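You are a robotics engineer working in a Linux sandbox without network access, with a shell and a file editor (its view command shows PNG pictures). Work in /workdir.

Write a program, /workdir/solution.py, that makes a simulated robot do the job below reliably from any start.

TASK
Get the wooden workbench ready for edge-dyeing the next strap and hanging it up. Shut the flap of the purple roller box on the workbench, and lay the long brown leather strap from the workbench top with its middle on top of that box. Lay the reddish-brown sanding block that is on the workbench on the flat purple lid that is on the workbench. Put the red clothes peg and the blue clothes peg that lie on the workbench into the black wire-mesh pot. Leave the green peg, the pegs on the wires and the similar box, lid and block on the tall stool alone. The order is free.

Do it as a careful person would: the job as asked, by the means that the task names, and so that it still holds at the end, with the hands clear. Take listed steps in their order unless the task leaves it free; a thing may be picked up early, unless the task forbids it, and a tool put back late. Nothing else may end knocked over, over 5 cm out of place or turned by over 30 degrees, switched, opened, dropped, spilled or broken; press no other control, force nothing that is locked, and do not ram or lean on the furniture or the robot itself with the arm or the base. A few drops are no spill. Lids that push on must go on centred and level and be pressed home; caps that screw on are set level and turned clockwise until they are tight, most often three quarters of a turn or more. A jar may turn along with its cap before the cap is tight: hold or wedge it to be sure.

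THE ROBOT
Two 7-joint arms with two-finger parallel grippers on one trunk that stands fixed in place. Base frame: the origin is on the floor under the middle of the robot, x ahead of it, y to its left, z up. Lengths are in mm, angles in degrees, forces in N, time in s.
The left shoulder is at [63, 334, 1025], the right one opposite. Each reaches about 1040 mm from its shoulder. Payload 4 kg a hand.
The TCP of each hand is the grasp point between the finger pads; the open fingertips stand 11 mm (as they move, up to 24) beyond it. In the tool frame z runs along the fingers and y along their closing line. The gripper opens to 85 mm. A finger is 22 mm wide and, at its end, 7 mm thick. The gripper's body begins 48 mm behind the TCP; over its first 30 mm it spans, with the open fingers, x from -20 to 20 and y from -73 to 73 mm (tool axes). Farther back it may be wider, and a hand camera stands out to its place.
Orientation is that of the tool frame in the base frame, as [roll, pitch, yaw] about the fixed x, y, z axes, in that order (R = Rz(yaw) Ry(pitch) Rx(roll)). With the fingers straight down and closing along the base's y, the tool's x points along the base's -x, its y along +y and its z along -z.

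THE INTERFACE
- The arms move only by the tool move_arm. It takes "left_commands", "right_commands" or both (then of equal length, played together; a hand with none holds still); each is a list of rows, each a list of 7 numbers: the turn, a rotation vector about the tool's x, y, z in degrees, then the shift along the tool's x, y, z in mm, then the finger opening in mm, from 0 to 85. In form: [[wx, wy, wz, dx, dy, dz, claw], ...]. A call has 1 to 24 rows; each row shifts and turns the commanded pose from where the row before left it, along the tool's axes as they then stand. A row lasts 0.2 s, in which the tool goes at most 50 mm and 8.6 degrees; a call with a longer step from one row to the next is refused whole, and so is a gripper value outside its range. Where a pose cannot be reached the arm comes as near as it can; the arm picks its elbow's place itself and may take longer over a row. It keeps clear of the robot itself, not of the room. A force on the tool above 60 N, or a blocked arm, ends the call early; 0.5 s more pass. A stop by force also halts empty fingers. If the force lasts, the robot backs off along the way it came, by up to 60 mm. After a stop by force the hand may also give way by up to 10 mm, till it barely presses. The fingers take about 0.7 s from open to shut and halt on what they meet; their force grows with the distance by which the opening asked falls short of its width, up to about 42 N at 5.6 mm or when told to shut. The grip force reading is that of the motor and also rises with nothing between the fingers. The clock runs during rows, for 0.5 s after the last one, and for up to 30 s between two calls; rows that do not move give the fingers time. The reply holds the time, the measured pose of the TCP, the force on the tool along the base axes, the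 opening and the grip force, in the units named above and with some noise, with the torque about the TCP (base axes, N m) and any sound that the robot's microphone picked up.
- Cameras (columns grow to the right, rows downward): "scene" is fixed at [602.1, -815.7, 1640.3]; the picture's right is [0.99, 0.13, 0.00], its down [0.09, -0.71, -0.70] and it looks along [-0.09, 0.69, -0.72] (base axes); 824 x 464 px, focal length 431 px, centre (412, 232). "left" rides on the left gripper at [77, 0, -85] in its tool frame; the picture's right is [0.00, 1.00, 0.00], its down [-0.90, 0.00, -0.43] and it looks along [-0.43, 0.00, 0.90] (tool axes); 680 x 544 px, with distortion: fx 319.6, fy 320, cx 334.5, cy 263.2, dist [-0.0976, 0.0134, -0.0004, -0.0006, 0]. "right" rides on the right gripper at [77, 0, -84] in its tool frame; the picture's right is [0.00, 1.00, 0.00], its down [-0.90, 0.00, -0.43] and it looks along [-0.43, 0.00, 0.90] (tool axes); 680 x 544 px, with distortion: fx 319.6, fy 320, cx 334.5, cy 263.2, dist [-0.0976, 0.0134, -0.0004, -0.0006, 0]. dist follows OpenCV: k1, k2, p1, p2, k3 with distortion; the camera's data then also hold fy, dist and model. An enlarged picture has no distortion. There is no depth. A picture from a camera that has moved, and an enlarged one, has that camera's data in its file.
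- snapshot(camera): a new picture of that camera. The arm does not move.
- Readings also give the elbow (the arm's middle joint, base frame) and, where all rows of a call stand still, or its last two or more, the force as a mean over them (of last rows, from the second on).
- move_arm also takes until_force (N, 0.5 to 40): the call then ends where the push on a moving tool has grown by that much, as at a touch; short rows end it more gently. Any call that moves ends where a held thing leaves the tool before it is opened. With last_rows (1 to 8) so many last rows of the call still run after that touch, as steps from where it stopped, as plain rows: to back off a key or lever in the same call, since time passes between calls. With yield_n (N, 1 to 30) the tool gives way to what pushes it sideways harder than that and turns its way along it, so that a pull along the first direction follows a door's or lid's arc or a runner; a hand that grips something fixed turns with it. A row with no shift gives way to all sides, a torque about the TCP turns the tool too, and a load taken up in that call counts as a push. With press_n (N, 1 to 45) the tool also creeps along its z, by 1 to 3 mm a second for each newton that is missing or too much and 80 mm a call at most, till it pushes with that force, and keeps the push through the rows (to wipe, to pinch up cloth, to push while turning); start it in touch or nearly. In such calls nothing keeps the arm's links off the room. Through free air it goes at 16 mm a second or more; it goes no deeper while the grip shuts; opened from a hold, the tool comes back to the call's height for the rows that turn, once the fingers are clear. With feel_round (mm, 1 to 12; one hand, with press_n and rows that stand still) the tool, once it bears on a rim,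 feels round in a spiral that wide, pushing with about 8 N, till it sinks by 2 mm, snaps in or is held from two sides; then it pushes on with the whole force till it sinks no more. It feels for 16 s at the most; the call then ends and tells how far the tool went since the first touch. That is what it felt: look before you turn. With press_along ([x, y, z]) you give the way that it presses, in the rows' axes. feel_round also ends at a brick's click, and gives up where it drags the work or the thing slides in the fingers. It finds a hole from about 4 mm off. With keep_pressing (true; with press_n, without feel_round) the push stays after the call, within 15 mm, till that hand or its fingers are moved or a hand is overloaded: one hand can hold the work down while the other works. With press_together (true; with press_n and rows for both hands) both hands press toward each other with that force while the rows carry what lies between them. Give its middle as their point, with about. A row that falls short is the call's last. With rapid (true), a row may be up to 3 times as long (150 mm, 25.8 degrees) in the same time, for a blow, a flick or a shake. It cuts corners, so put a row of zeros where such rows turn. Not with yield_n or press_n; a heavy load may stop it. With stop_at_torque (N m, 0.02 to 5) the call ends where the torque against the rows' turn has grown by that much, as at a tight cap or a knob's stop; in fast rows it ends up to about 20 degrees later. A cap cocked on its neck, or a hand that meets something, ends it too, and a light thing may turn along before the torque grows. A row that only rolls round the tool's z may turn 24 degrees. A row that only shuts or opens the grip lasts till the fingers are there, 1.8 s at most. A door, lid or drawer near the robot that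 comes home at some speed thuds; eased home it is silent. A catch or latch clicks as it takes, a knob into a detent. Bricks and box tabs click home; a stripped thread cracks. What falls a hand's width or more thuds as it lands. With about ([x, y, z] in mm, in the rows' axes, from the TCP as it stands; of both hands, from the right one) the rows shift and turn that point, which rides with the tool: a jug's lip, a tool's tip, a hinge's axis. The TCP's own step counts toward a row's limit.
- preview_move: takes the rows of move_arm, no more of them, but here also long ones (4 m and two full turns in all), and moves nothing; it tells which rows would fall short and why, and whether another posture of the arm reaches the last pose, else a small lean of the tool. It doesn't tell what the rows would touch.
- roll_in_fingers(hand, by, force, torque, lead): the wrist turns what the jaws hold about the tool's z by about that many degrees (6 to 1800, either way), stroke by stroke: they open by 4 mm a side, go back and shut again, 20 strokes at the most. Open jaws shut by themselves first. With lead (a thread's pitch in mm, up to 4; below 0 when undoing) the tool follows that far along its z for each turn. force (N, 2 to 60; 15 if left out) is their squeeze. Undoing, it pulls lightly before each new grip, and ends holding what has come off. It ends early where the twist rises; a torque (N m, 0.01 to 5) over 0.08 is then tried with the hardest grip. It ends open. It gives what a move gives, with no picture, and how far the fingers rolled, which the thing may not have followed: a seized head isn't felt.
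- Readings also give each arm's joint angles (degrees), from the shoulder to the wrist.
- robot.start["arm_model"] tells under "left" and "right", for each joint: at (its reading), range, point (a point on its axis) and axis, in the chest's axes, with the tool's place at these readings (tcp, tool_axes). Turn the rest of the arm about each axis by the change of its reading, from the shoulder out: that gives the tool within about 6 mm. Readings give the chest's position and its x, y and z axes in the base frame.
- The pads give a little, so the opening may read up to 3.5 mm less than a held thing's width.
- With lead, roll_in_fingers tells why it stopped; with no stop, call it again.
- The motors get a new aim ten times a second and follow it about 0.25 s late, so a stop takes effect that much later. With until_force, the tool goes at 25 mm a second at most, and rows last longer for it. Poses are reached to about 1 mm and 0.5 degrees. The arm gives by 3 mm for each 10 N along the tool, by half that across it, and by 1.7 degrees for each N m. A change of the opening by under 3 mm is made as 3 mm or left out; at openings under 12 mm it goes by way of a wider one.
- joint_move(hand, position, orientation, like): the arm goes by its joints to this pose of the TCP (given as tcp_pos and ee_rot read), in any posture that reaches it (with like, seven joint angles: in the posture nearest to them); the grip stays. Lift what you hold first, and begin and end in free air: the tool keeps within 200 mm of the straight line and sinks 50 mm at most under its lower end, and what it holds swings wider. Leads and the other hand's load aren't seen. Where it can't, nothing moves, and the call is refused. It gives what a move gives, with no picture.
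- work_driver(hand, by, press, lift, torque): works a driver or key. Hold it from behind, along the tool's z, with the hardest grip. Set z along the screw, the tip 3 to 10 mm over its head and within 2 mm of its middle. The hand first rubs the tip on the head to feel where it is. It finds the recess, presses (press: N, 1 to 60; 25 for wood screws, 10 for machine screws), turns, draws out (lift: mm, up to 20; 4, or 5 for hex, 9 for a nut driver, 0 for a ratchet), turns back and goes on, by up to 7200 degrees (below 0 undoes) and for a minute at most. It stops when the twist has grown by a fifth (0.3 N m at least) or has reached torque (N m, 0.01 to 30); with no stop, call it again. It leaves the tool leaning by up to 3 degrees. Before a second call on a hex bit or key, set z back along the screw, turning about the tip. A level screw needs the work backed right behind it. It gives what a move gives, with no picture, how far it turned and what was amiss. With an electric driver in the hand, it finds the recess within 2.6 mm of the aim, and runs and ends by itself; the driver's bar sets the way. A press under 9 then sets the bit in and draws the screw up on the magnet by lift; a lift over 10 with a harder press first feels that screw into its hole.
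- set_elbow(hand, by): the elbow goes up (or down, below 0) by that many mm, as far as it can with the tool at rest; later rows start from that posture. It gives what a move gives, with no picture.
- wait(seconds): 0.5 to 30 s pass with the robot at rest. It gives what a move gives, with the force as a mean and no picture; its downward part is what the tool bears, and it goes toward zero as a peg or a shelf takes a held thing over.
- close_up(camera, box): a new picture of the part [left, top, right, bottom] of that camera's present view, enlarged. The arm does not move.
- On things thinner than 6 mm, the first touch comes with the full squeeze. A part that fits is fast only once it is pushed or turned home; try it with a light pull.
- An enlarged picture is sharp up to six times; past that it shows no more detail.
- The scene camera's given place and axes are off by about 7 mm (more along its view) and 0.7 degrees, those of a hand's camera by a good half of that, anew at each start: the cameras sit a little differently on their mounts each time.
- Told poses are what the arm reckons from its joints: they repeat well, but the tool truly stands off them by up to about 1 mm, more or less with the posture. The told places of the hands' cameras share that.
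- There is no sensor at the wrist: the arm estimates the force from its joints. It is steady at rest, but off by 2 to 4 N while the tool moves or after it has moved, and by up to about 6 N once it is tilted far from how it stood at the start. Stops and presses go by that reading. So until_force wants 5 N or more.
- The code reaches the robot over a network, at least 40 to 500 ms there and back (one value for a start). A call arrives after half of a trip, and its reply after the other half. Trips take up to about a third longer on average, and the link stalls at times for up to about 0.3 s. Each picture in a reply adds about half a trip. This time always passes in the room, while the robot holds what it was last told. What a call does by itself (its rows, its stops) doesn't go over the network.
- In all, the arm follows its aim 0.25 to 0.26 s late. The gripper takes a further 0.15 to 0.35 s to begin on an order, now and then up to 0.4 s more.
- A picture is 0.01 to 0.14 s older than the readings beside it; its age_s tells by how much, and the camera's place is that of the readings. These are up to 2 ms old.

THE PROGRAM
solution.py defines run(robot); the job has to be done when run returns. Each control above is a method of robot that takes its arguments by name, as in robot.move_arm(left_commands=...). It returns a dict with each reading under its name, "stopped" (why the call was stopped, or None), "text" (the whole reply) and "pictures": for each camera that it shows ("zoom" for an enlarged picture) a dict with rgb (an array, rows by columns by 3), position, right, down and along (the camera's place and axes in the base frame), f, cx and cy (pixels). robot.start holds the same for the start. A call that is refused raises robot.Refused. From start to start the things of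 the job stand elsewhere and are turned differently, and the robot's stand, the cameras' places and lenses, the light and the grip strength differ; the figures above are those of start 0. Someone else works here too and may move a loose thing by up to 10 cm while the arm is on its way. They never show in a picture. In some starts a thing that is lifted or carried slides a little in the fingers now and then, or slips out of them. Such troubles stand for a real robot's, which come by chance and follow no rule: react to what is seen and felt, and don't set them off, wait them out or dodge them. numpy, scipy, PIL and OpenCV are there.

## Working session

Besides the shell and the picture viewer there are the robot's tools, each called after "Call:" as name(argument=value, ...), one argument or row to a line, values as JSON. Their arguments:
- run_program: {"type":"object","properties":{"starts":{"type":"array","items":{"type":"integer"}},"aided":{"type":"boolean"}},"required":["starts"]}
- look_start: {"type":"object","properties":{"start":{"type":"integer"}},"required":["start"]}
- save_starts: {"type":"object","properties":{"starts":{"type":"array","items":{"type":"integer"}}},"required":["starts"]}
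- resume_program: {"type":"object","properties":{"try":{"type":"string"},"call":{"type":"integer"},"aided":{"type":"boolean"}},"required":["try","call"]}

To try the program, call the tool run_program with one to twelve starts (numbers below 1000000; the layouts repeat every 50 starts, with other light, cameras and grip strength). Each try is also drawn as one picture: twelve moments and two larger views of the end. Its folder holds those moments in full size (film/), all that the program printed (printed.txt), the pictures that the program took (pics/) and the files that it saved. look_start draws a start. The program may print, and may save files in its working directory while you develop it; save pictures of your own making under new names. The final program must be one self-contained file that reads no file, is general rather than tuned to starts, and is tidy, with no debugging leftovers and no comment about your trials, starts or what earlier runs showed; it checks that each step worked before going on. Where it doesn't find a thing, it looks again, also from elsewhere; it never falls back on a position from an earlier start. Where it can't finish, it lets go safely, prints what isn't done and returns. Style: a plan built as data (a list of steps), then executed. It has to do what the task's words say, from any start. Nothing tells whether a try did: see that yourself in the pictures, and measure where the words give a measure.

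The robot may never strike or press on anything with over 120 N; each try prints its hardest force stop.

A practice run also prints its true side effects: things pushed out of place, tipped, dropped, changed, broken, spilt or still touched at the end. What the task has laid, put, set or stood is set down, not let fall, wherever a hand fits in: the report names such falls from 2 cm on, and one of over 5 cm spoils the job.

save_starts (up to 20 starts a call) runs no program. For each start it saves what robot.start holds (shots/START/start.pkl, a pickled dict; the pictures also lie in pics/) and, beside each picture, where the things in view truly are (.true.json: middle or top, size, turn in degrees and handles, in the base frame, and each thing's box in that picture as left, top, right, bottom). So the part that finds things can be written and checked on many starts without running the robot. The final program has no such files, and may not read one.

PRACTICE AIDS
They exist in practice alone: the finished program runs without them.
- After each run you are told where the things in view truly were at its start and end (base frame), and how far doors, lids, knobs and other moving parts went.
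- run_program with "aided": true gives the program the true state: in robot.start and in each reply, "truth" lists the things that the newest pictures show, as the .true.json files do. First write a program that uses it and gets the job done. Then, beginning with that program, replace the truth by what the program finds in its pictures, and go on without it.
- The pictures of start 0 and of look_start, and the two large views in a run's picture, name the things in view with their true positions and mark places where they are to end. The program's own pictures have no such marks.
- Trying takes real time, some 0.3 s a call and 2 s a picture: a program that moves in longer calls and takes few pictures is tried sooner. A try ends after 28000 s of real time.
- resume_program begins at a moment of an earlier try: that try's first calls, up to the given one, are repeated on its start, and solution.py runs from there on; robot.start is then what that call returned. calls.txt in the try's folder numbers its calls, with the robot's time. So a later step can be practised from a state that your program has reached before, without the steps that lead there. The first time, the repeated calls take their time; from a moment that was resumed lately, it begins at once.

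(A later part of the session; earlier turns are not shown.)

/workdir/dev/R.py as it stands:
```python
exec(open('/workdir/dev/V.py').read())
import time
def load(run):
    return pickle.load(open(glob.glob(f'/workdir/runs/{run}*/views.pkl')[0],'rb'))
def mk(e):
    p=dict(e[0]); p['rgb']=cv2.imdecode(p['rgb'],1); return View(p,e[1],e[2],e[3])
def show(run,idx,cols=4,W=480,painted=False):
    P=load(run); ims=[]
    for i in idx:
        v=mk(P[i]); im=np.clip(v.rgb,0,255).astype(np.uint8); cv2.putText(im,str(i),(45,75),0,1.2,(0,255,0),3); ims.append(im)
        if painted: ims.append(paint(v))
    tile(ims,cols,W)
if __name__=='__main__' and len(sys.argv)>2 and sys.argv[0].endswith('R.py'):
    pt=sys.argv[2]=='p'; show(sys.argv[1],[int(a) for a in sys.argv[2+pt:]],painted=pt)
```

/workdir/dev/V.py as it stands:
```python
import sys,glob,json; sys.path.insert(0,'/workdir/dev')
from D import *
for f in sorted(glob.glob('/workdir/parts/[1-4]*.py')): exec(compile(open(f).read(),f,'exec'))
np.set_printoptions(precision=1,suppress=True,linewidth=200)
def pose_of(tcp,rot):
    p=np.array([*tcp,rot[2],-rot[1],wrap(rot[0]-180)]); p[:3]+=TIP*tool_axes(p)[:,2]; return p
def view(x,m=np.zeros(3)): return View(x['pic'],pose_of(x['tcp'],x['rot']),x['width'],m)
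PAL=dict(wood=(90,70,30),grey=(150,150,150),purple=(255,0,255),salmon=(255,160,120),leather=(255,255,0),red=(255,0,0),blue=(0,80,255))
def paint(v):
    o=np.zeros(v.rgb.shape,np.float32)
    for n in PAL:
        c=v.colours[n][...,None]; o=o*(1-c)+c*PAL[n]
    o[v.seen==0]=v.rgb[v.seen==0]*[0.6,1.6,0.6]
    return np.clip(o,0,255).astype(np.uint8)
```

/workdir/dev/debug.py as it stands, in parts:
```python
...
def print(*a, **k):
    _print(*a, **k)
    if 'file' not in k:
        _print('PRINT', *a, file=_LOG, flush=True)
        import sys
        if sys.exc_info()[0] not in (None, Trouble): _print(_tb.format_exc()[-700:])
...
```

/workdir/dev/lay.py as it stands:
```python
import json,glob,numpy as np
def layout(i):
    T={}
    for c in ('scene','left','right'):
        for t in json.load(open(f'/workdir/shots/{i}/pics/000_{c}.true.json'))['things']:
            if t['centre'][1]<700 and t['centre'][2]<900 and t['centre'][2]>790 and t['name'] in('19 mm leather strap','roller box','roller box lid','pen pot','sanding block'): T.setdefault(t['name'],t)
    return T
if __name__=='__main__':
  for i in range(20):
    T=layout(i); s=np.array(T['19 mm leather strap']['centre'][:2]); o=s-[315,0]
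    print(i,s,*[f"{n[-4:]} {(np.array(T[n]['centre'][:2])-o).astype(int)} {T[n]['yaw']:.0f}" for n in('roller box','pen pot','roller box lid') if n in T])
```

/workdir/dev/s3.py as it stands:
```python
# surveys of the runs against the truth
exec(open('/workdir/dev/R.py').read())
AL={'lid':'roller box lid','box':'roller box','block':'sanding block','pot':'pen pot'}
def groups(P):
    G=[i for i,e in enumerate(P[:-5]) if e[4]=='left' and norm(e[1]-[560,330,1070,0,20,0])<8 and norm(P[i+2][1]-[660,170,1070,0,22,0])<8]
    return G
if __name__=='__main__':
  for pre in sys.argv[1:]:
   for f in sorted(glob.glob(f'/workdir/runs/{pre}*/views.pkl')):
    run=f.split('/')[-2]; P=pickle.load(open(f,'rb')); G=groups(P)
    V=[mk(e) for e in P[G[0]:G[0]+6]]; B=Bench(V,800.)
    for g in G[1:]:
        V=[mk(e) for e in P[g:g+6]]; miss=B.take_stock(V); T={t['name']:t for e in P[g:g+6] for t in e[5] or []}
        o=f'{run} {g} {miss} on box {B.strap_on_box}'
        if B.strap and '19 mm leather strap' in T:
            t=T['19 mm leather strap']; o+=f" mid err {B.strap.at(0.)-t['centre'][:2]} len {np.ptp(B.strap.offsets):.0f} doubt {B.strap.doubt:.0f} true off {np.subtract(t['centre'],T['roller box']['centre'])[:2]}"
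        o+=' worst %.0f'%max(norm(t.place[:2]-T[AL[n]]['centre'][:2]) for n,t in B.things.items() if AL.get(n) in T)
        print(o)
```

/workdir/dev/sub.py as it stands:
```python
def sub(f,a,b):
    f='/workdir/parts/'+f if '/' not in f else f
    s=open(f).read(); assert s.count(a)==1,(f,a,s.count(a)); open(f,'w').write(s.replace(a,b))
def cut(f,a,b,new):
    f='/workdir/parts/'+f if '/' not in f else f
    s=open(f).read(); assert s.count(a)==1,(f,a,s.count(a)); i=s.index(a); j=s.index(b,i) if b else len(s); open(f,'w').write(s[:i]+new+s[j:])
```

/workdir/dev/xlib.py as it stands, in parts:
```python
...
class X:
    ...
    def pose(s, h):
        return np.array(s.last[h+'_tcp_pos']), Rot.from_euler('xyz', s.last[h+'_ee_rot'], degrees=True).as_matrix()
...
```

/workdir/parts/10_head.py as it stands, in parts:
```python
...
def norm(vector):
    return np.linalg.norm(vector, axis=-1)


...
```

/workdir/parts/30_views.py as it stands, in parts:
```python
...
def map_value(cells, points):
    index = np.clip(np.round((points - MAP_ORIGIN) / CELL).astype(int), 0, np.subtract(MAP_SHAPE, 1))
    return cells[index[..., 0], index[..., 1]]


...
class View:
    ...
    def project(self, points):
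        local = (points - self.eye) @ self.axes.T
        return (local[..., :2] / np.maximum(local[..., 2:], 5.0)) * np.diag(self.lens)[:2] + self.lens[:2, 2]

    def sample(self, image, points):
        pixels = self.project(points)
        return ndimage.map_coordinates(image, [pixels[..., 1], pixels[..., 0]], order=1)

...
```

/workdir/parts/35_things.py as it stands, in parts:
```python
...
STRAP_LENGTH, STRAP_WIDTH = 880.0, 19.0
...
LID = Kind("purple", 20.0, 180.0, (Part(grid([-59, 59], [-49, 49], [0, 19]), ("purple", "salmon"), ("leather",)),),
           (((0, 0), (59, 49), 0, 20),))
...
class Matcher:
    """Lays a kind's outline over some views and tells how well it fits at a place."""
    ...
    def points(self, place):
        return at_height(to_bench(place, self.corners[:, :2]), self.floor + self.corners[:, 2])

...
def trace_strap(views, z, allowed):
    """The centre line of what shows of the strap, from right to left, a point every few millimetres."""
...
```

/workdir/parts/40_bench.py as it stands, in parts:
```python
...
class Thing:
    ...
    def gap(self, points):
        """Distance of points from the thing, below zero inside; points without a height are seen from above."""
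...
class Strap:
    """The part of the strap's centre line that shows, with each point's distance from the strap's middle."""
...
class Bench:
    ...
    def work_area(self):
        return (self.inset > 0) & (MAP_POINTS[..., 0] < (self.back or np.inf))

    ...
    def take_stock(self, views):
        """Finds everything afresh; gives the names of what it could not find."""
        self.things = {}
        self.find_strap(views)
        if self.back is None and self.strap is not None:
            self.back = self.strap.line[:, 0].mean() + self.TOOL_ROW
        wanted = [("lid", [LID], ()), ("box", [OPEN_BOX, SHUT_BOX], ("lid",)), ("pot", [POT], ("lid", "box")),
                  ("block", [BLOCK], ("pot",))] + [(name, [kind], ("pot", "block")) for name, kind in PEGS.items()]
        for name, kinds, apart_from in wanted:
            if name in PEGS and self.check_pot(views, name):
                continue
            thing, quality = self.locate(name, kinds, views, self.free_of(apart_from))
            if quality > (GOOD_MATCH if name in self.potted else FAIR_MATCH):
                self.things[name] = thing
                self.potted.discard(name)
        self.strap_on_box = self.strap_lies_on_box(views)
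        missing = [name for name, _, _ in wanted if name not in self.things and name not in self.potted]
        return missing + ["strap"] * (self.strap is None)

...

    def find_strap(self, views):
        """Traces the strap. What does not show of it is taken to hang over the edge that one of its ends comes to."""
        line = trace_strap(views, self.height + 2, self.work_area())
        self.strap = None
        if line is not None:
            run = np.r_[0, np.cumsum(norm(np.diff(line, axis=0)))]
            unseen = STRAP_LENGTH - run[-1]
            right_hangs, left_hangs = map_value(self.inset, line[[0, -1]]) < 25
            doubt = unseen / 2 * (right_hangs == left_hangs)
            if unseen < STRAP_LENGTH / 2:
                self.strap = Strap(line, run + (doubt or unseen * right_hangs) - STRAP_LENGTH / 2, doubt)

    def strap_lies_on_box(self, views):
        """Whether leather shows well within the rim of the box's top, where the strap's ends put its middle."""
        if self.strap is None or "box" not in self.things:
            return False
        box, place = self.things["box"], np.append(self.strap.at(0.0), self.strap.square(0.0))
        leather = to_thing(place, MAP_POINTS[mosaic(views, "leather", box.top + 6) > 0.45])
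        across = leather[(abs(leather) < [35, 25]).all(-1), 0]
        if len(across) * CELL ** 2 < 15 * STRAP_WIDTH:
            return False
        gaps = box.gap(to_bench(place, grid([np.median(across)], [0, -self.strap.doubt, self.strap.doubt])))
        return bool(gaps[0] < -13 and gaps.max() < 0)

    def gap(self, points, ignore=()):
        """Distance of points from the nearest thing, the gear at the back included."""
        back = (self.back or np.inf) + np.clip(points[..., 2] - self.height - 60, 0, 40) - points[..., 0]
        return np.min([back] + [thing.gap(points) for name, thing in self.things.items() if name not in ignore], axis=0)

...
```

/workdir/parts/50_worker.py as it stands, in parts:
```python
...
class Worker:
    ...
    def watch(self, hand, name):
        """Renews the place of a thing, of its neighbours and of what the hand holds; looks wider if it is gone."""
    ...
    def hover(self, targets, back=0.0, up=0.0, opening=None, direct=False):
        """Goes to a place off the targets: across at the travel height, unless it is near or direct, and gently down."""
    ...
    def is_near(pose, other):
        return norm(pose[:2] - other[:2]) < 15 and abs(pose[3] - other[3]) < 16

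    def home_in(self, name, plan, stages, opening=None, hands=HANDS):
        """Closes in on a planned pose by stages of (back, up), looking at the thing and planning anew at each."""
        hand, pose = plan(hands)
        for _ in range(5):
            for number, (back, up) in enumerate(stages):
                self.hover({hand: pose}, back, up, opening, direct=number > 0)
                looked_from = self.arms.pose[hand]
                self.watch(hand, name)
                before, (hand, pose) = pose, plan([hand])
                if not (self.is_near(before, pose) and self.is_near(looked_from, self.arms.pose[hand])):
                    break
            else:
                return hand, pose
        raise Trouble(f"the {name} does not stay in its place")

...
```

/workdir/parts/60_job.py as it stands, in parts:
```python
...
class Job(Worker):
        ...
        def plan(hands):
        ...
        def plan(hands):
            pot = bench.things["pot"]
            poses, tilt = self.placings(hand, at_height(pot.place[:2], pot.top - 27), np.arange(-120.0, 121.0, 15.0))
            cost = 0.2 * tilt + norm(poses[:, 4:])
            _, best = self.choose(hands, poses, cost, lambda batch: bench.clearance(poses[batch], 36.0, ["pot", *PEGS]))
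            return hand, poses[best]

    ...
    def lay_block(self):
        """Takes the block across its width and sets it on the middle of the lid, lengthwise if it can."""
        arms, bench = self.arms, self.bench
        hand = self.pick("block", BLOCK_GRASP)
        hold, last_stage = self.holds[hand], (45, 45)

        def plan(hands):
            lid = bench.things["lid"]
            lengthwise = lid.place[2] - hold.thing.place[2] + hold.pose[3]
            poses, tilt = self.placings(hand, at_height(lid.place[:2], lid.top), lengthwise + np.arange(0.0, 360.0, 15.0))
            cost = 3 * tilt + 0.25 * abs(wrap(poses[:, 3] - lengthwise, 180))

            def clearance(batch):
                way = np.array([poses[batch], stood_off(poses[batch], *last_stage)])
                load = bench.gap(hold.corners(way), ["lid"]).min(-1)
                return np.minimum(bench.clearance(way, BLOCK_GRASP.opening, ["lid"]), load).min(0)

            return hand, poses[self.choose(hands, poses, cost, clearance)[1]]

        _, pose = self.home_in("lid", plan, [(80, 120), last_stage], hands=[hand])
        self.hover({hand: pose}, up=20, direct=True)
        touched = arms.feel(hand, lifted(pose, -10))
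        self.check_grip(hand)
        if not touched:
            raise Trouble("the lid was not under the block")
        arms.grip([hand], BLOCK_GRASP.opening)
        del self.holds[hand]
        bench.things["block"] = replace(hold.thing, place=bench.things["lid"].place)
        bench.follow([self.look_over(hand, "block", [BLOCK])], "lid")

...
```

View /workdir/pics/a.png

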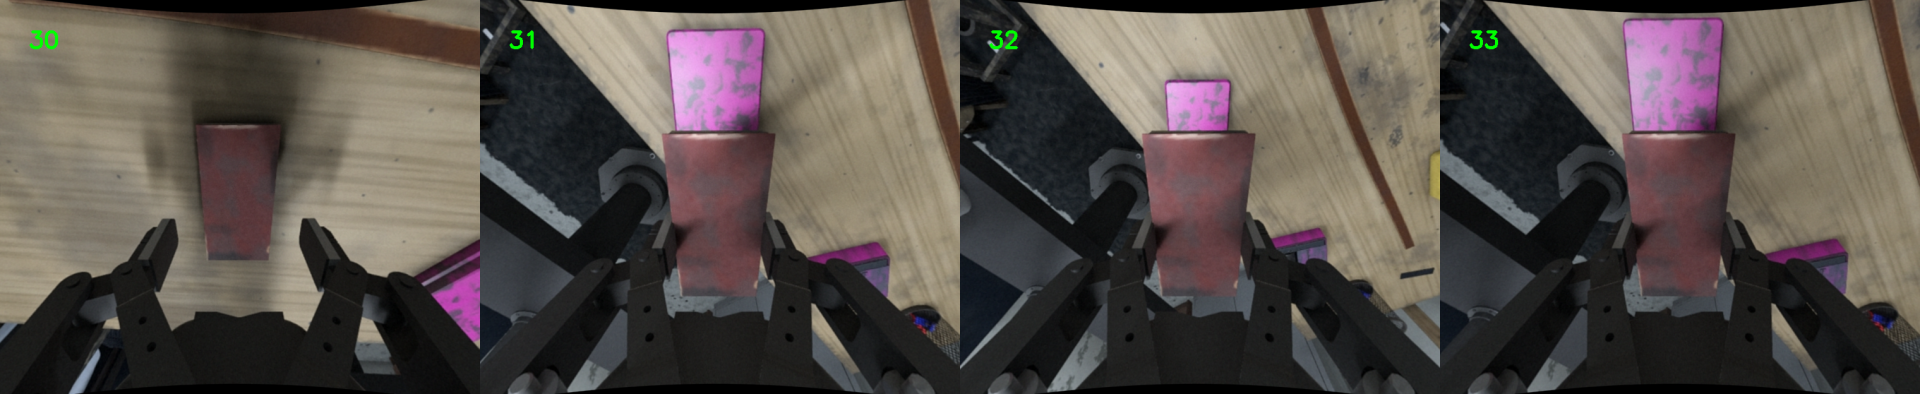

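```bash
cd /workdir && sed -n 165,186p runs/017_start13/log.txt | cut -c1-190
```

```text
   t193.2 l [718.6 383.7 939.9   5.   -0.1   0.1] w54.0 F[ 0.3  0.2 -0.1] q[ -8  56 -15  31] r [ 430.5 -539.7 1069.2   -0.1   10.1    0.2] w35.3 F[-1.   0.4 -0.6] q[-44   9 -12  88]  
choose left [626.6 136.8 817.9  54.    0.    0. ] cost 0.0 clear [185.4]
   t195.8 l [579.7  73.5 942.   53.9   0.2  -0.1] w54.0 F[ 1.6 -0.2 -1.6] q[22 40 -7 62] r [ 430.6 -539.6 1069.2   -0.1   10.1    0.2] w35.3 F[-1.1  0.2 -0.7] q[-44   9 -12  88]  
   t196.7 l [579.2  70.5 939.   53.7  -0.    0. ] w54.0 F[-0.2 -0.1 -0.6] q[22 41 -7 62] r [ 430.6 -539.6 1069.2   -0.1   10.1    0.2] w35.3 F[-1.2  0.2 -0.6] q[-44   9 -12  88]  
   t197.6 l [579.3  70.9 938.   53.7  -0.   -0.1] w54.0 F[ 0.2 -0.3 -1. ] q[22 41 -7 62] r [ 430.6 -539.7 1069.1   -0.1   10.1    0.2] w35.3 F[-1.1  0.2 -0.6] q[-44   9 -12  88]  
view 31 left [('ng block', [582, 73, 948], -126.0), (' box lid', [624, 133, 810], 54.0), ('thes peg', [713, -421, 819], -151.0), ('pen pot', [700, -424, 849], -8.0), ('thes peg', [695, -425,
     fit salmon 17.0 [718.4 384.    5. ] -> [718.1 386.5   5.5] q0.78
   t199.2 l [ 602.8  104.2 1029.8   54.1   -0.7    0.2] w54.0 F[-1.4 -0.7 -1.7] q[19 41 -6 45] r [ 430.6 -539.6 1069.2   -0.1   10.1    0.2] w35.3 F[-1.2  0.2 -0.7] q[-44   9 -12  88]  
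view 32 left [('ng block', [605, 106, 1039], -126.0), (' box lid', [624, 133, 810], 54.0), ('thes peg', [713, -421, 819], -151.0), ('pen pot', [700, -424, 849], -8.0), ('thes peg', [695, -42
     fit salmon 17.0 [718.1 386.5   5.5] -> [717.6 386.4   5. ] q0.79
     fit purple 20.0 [626.6 136.8  54. ] -> [623.3 130.6  54. ] q0.90
choose left [625.6 129.5 817.9  54.    0.    0. ] cost 0.0 clear [178.2]
   t201.0 l [577.9  63.  939.   54.1  -0.4  -0.1] w54.0 F[ 1.4 -0.4  0.8] q[23 41 -8 61] r [ 430.5 -539.7 1069.1   -0.1   10.1    0.2] w35.3 F[-1.   0.2 -0.8] q[-44   9 -12  88]  
   t201.9 l [577.8  63.4 937.5  54.1  -0.4   0. ] w54.0 F[ 1.2 -1.2 -0.2] q[23 41 -8 61] r [ 430.6 -539.7 1069.2   -0.1   10.1    0.2] w35.3 F[-1.   0.2 -0.8] q[-44   9 -12  88]  
view 33 left [('ng block', [580, 65, 947], -126.0), (' box lid', [624, 133, 810], 54.0), ('thes peg', [713, -421, 819], -151.0), ('pen pot', [700, -424, 849], -8.0), ('thes peg', [695, -425,
     fit salmon 17.0 [717.6 386.4   5. ] -> [718.1 386.5   5.5] q0.78
   t203.6 l [ 600.    98.1 1029.1   54.1   -0.5    0.1] w54.0 F[-0.4  0.2 -0.3] q[20 41 -7 45] r [ 430.6 -539.6 1069.2   -0.1   10.1    0.2] w35.3 F[-1.1  0.3 -0.8] q[-44   9 -12  88]  
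view 34 left [('ng block', [602, 100, 1039], -126.0), (' box lid', [624, 133, 810], 54.0), ('thes peg', [713, -421, 819], -151.0), ('pen pot', [700, -424, 849], -8.0), ('thes peg', [695, -42
     fit salmon 17.0 [718.1 386.5   5.5] -> [717.1 386.4   5.5] q0.81
     fit purple 20.0 [623.3 130.6  54. ] -> [621.9 130.3  55. ] q0.90
choose left [624.5 129.7 817.9  54.5   0.    0. ] cost 0.0 clear [178.]
   t205.3 l [578.1  62.6 939.7  54.6  -0.3   0. ] w54.0 F[ 0.3 -0.9 -0.4] q[23 41 -7 61] r [ 430.5 -539.6 1069.1   -0.1   10.1    0.2] w35.3 F[-1.1  0.3 -0.8] q[-44   9 -12  88]  
```

```bash
cd /workdir && cat > /tmp/q.py <<'E'
exec(open('/workdir/dev/R.py').read())
P=load('017_start13')
for i in (31,33):
    v=mk(P[i]); m=Matcher(LID,[v],800.)
    pl=np.array([623.3,130.6,54]) if i==33 else np.array([626.6,136.8,54.])
    print(v.project(m.points(pl)).round(), v.sample(v.seen,m.points(pl)))
E
python3 /tmp/q.py
```

```text
[[439. 227.]
 [444. 232.]
 [311. 227.]
 [306. 233.]
 [455.  31.]
 [463.  20.]
 [294.  32.]
 [286.  21.]] [1. 1. 1. 1. 1. 0. 1. 0.]
[[436. 226.]
 [441. 232.]
 [308. 225.]
 [303. 231.]
 [453.  29.]
 [461.  17.]
 [291.  28.]
 [282.  17.]] [1. 1. 1. 1. 1. 0. 1. 0.]
```

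```bash
cd /workdir && cat dev/l1.py; cat dev/sub.py; cat build.sh
```

```text
import sys; sys.path.insert(0,'/workdir/dev')
from lay import *
import pickle,time
src=''.join(open(f).read() for f in sorted(glob.glob('/workdir/parts/[0-9]*.py'))); exec(src)
np.set_printoptions(precision=0,suppress=True,linewidth=200)
def job_for(i,T):
    class R: start=pickle.load(open(f'/workdir/shots/{i}/start.pkl','rb'))
    J=Job(R); sx,sy=T['19 mm leather strap']['centre'][:2]; B=Bench.__new__(Bench); B.height=800.
    top=(MAP_POINTS[...,0]>sx-315)&(MAP_POINTS[...,0]<sx+330)&(MAP_POINTS[...,1]>sy-660)&(MAP_POINTS[...,1]<sy+800)
    B.inset=CELL*(ndimage.distance_transform_edt(top)-ndimage.distance_transform_edt(~top)); B.front=sx-315; B.back=sx+55
    pl=lambda n:np.array([*T[n]['centre'][:2],T[n]['yaw']])
    B.things={'box':Thing(SHUT_BOX,pl('roller box'),800.),'pot':Thing(POT,pl('pen pot'),800.),'lid':Thing(LID,pl('roller box lid'),800.),'block':Thing(BLOCK,pl('roller box lid'),820.)}
    o=np.arange(-438,439,2.); B.strap=Strap(np.c_[sx-10+19*(o/440)**2,sy+o],o,0.); J.bench=B
    return J
def report(i,J):
    B=J.bench; t0=time.time(); l=J.plan_lane({h:J.pinch_costs(h) for h in HANDS}); c,r=J.lane_costs(l.place[None])
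    ends=to_bench(l.place,grid([0],[-440,440]))
    return f"{i} turn {l.place[2]:.0f} aside {to_thing(l.place,B.things['box'].place)[0]*-1:.0f} front {ends[:,0].min()-B.front:.0f} inset {map_value(B.inset,ends).min():.0f} pot {r[0]:.0f} lid {B.things['lid'].gap(to_bench(l.place,grid([0],np.arange(-440,441,10)))).min()-10:.0f} cost {c[0]:.0f} {[int(x) for x in l.offsets.values()]} {[int(x-800) for x in l.heights.values()]} {time.time()-t0:.1f}s"
if __name__=='__main__':
    for i in range(20): print(report(i,job_for(i,layout(i))))
def sub(f,a,b):
    f='/workdir/parts/'+f if '/' not in f else f
    s=open(f).read(); assert s.count(a)==1,(f,a,s.count(a)); open(f,'w').write(s.replace(a,b))
def cut(f,a,b,new):
    f='/workdir/parts/'+f if '/' not in f else f
    s=open(f).read(); assert s.count(a)==1,(f,a,s.count(a)); i=s.index(a); j=s.index(b,i) if b else len(s); open(f,'w').write(s[:i]+new+s[j:])
#!/bin/sh
cd /workdir; cat parts/[0-9]*.py > solution.py
if [ "$1" != final ]; then cat dev/debug.py $1 >> solution.py; fi
python3 -m py_compile solution.py && wc -l solution.py
```

```bash
cd /workdir && python3 - <<'E'
exec(open('/workdir/dev/sub.py').read())
sub('50_worker.py','''                looked_from = self.arms.pose[hand]
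                self.watch(hand, name)
                before, (hand, pose) = pose, plan([hand])
                if not (self.is_near(before, pose) and self.is_near(looked_from, self.arms.pose[hand])):
                    break
''','''                self.watch(hand, name)
                before, (hand, pose) = pose, plan([hand])
                if not self.is_near(before, pose):
                    break
                self.hover({hand: before}, back, up)
''')
sub('60_job.py','[(80, 120), last_stage]','[(65, 120), last_stage]')
sub('40_bench.py','''        self.find_strap(views)
        if self.back is None and self.strap is not None:
            self.back = self.strap.line[:, 0].mean() + self.TOOL_ROW
''','''        line = trace_strap(views, self.height + 2, self.work_area())
        if self.back is None and self.measure_strap(line):
            self.back = line[:, 0].mean() + self.TOOL_ROW
''')
sub('40_bench.py','''        self.strap_on_box = self.strap_lies_on_box(views)
''','''        self.strap = self.measure_strap(line)
        self.strap_on_box = self.strap_lies_on_box(views)
''')
cut('40_bench.py','    def find_strap(self, views):','    def strap_lies_on_box','''    def measure_strap(self, line):
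        """The strap along a traced line. What does not show of it lies beyond an end at an edge or at a thing."""
        if line is None:
            return None
        run, ends = np.r_[0, np.cumsum(norm(np.diff(line, axis=0)))], line[[0, -1]]
        unseen = STRAP_LENGTH - run[-1]
        if unseen > STRAP_LENGTH / 2:
            return None
        goes_on = map_value(self.inset, ends) < 25
        for thing in self.things.values():
            goes_on |= thing.gap(ends) < 40
        doubt = unseen / 2 * (goes_on[0] == goes_on[1])
        return Strap(line, run + (doubt or unseen * goes_on[0]) - STRAP_LENGTH / 2, doubt)

''')
E
./build.sh; python3 dev/l1.py; python3 dev/s3.py 017 015_start12
```

```text
1556 solution.py
0 turn -6 aside 16 front 88 inset 74 pot 30 lid -24 cost 19 [380, -380] [31, 16] 0.5s
1 turn 2 aside 20 front 147 inset 148 pot 25 lid 18 cost 2 [380, -380] [16, 16] 0.5s
2 turn -3 aside 16 front 91 inset -56 pot 24 lid -52 cost 30 [380, -380] [46, 16] 0.6s
3 turn 6 aside 16 front 54 inset 54 pot 40 lid -57 cost 19 [380, -380] [46, 31] 0.4s
4 turn -3 aside 16 front 133 inset 134 pot 44 lid 33 cost 0 [380, -380] [16, 16] 0.5s
5 turn 8 aside 36 front 49 inset 50 pot 13 lid -29 cost 48 [380, -380] [16, 16] 0.2s
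6 turn 2 aside 16 front 53 inset 54 pot 19 lid 64 cost 2 [380, -380] [16, 16] 0.3s
7 turn 0 aside 16 front 90 inset 90 pot 39 lid 64 cost 0 [380, -380] [16, 16] 0.4s
8 turn 0 aside 16 front 252 inset 252 pot 58 lid 136 cost 0 [380, -380] [16, 16] 0.6s
9 turn -4 aside 8 front 42 inset 44 pot 9 lid -31 cost 42 [380, -380] [46, 16] 0.3s
10 turn 0 aside 16 front 215 inset 64 pot 99 lid 64 cost 0 [380, -380] [16, 16] 1.1s
11 turn 14 aside 20 front 48 inset 48 pot 54 lid 27 cost 4 [380, -380] [16, 46] 0.5s
12 turn 6 aside 16 front 60 inset 44 pot 28 lid -58 cost 19 [380, -380] [46, 16] 0.5s
13 turn -10 aside 20 front 53 inset -78 pot 31 lid 15 cost 20 [380, -380] [16, 16] 0.2s
14 turn -3 aside 8 front 51 inset 26 pot 26 lid 34 cost 3 [380, -380] [16, 16] 0.2s
15 turn 0 aside 16 front 87 inset 88 pot 100 lid 52 cost 0 [380, -380] [16, 16] 0.3s
16 turn -14 aside 16 front 73 inset 74 pot 54 lid -34 cost 19 [380, -380] [16, 16] 0.7s
17 turn 10 aside 28 front 33 inset -10 pot 13 lid -58 cost 51 [380, -380] [16, 16] 0.1s
18 turn -10 aside 12 front 30 inset 30 pot 20 lid 25 cost 19 [380, -380] [16, 16] 0.4s
19 turn 0 aside 16 front 242 inset 188 pot 153 lid 58 cost 0 [380, -380] [16, 16] 0.7s
017_start12 8 [] on box False mid err [-7.3  1.1] len 885 doubt -3 true off [225. 181.] worst 6
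017_start12 35 ['red peg'] on box False mid err [-7.4  1.1] len 883 doubt -2 true off [225. 181.] worst 4
017_start12 45 ['red peg'] on box True mid err [-21.7  -0.2] len 881 doubt -0 true off [  8. -14.] worst 3
017_start13 8 [] on box False mid err [-7.  -3.2] len 873 doubt 3 true off [201. 300.] worst 5
017_start13 41 [] on box False mid err [-7.  -1.2] len 873 doubt 3 true off [200. 300.] worst 17
017_start13 60 [] on box False mid err [-7.  -2.2] len 871 doubt 4 true off [200. 300.] worst 11
017_start13 71 [] on box False mid err [-7.  -2.2] len 871 doubt 4 true off [200. 300.] worst 7
017_start13 81 [] on box True mid err [-2.5 -4.4] len 779 doubt 0 true off [ 16. -20.] worst 6
017_start17 8 [] on box False mid err [-4.   0.9] len 881 doubt -1 true off [229. 242.] worst 4
017_start17 36 [] on box False mid err [-4.   0.9] len 881 doubt -1 true off [229. 242.] worst 5
017_start17 46 [] on box True mid err [-6.  -3.9] len 855 doubt 0 true off [15.  0.] worst 5
017_start2 8 [] on box False mid err [-5.5 -2. ] len 880 doubt -0 true off [217. 274.] worst 9
017_start2 34 [] on box False mid err [-5.5 -2. ] len 881 doubt -0 true off [216. 274.] worst 9
017_start2 44 [] on box True mid err [-12.8 -18.6] len 824 doubt 0 true off [10. 13.] worst 9
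017_start5 8 [] on box False mid err [-5.1 -0.1] len 875 doubt 2 true off [244. 168.] worst 4
017_start5 38 ['red peg'] on box False mid err [-5.1 -0.1] len 875 doubt 2 true off [244. 168.] worst 4
017_start5 48 ['red peg'] on box True mid err [ 4.4 -1. ] len 854 doubt 13 true off [35. -7.] worst 5
017_start9 8 [] on box False mid err [-11.2  -2.4] len 880 doubt -0 true off [246. 142.] worst 5
017_start9 35 [] on box False mid err [-6.4 -1.4] len 880 doubt 0 true off [251. 142.] worst 6
017_start9 45 [] on box True mid err [-5.5  9. ] len 820 doubt 0 true off [  0. -16.] worst 5
017_start9 51 [] on box True mid err [-4.6  9.1] len 820 doubt 0 true off [  0. -16.] worst 5
017_start9 58 [] on box True mid err [-4.8 10. ] len 820 doubt 0 true off [  0. -16.] worst 5
017_start9 64 [] on box True mid err [-4.3  8.6] len 822 doubt 0 true off [  0. -16.] worst 5
017_start9 71 [] on box True mid err [-5.1  9. ] len 822 doubt 0 true off [  0. -16.] worst 5
017_start9 77 [] on box True mid err [-4.9  9. ] len 822 doubt 0 true off [  0. -16.] worst 5
017_start9 84 [] on box True mid err [-4.8  8.9] len 822 doubt 0 true off [  0. -16.] worst 5
017_start9 90 [] on box True mid err [-5.3  9. ] len 822 doubt 0 true off [  0. -16.] worst 5
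017_start9 97 [] on box True mid err [-4.6  9.1] len 822 doubt 0 true off [  0. -16.] worst 5
017_start9 103 [] on box True mid err [-4.9  9.1] len 822 doubt 0 true off [  0. -16.] worst 5
017_start9 110 [] on box True mid err [-4.9  9.1] len 822 doubt 0 true off [  0. -16.] worst 5
017_start9 116 [] on box True mid err [-5.1  9.1] len 822 doubt 0 true off [  0. -16.] worst 5
017_start9 123 [] on box True mid err [-5.5  9. ] len 822 doubt 0 true off [  0. -16.] worst 6
017_start9 129 [] on box True mid err [-5.3  9.2] len 822 doubt 0 true off [  0. -16.] worst 5
017_start9 136 [] on box True mid err [-4.9  9.1] len 822 doubt 0 true off [  0. -16.] worst 5
017_start9 142 [] on box True mid err [-5.8 10. ] len 820 doubt 0 true off [  0. -16.] worst 5
017_start9 149 [] on box True mid err [-4.9  9.1] len 822 doubt 0 true off [  0. -16.] worst 5
017_start9 155 [] on box True mid err [-4.7  9.1] len 820 doubt 0 true off [  0. -16.] worst 5
017_start9 162 [] on box True mid err [-5.5  9.1] len 820 doubt 0 true off [  0. -16.] worst 5
017_start9 168 [] on box True mid err [-6.1  9. ] len 822 doubt 0 true off [  0. -16.] worst 5
017_start9 175 [] on box True mid err [-5.4  9.2] len 822 doubt 0 true off [  0. -16.] worst 5
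017_start9 181 [] on box True mid err [-5.1  9.1] len 822 doubt 0 true off [  0. -16.] worst 5
017_start9 188 [] on box True mid err [-5.3  9.1] len 820 doubt 0 true off [  0. -16.] worst 5
```

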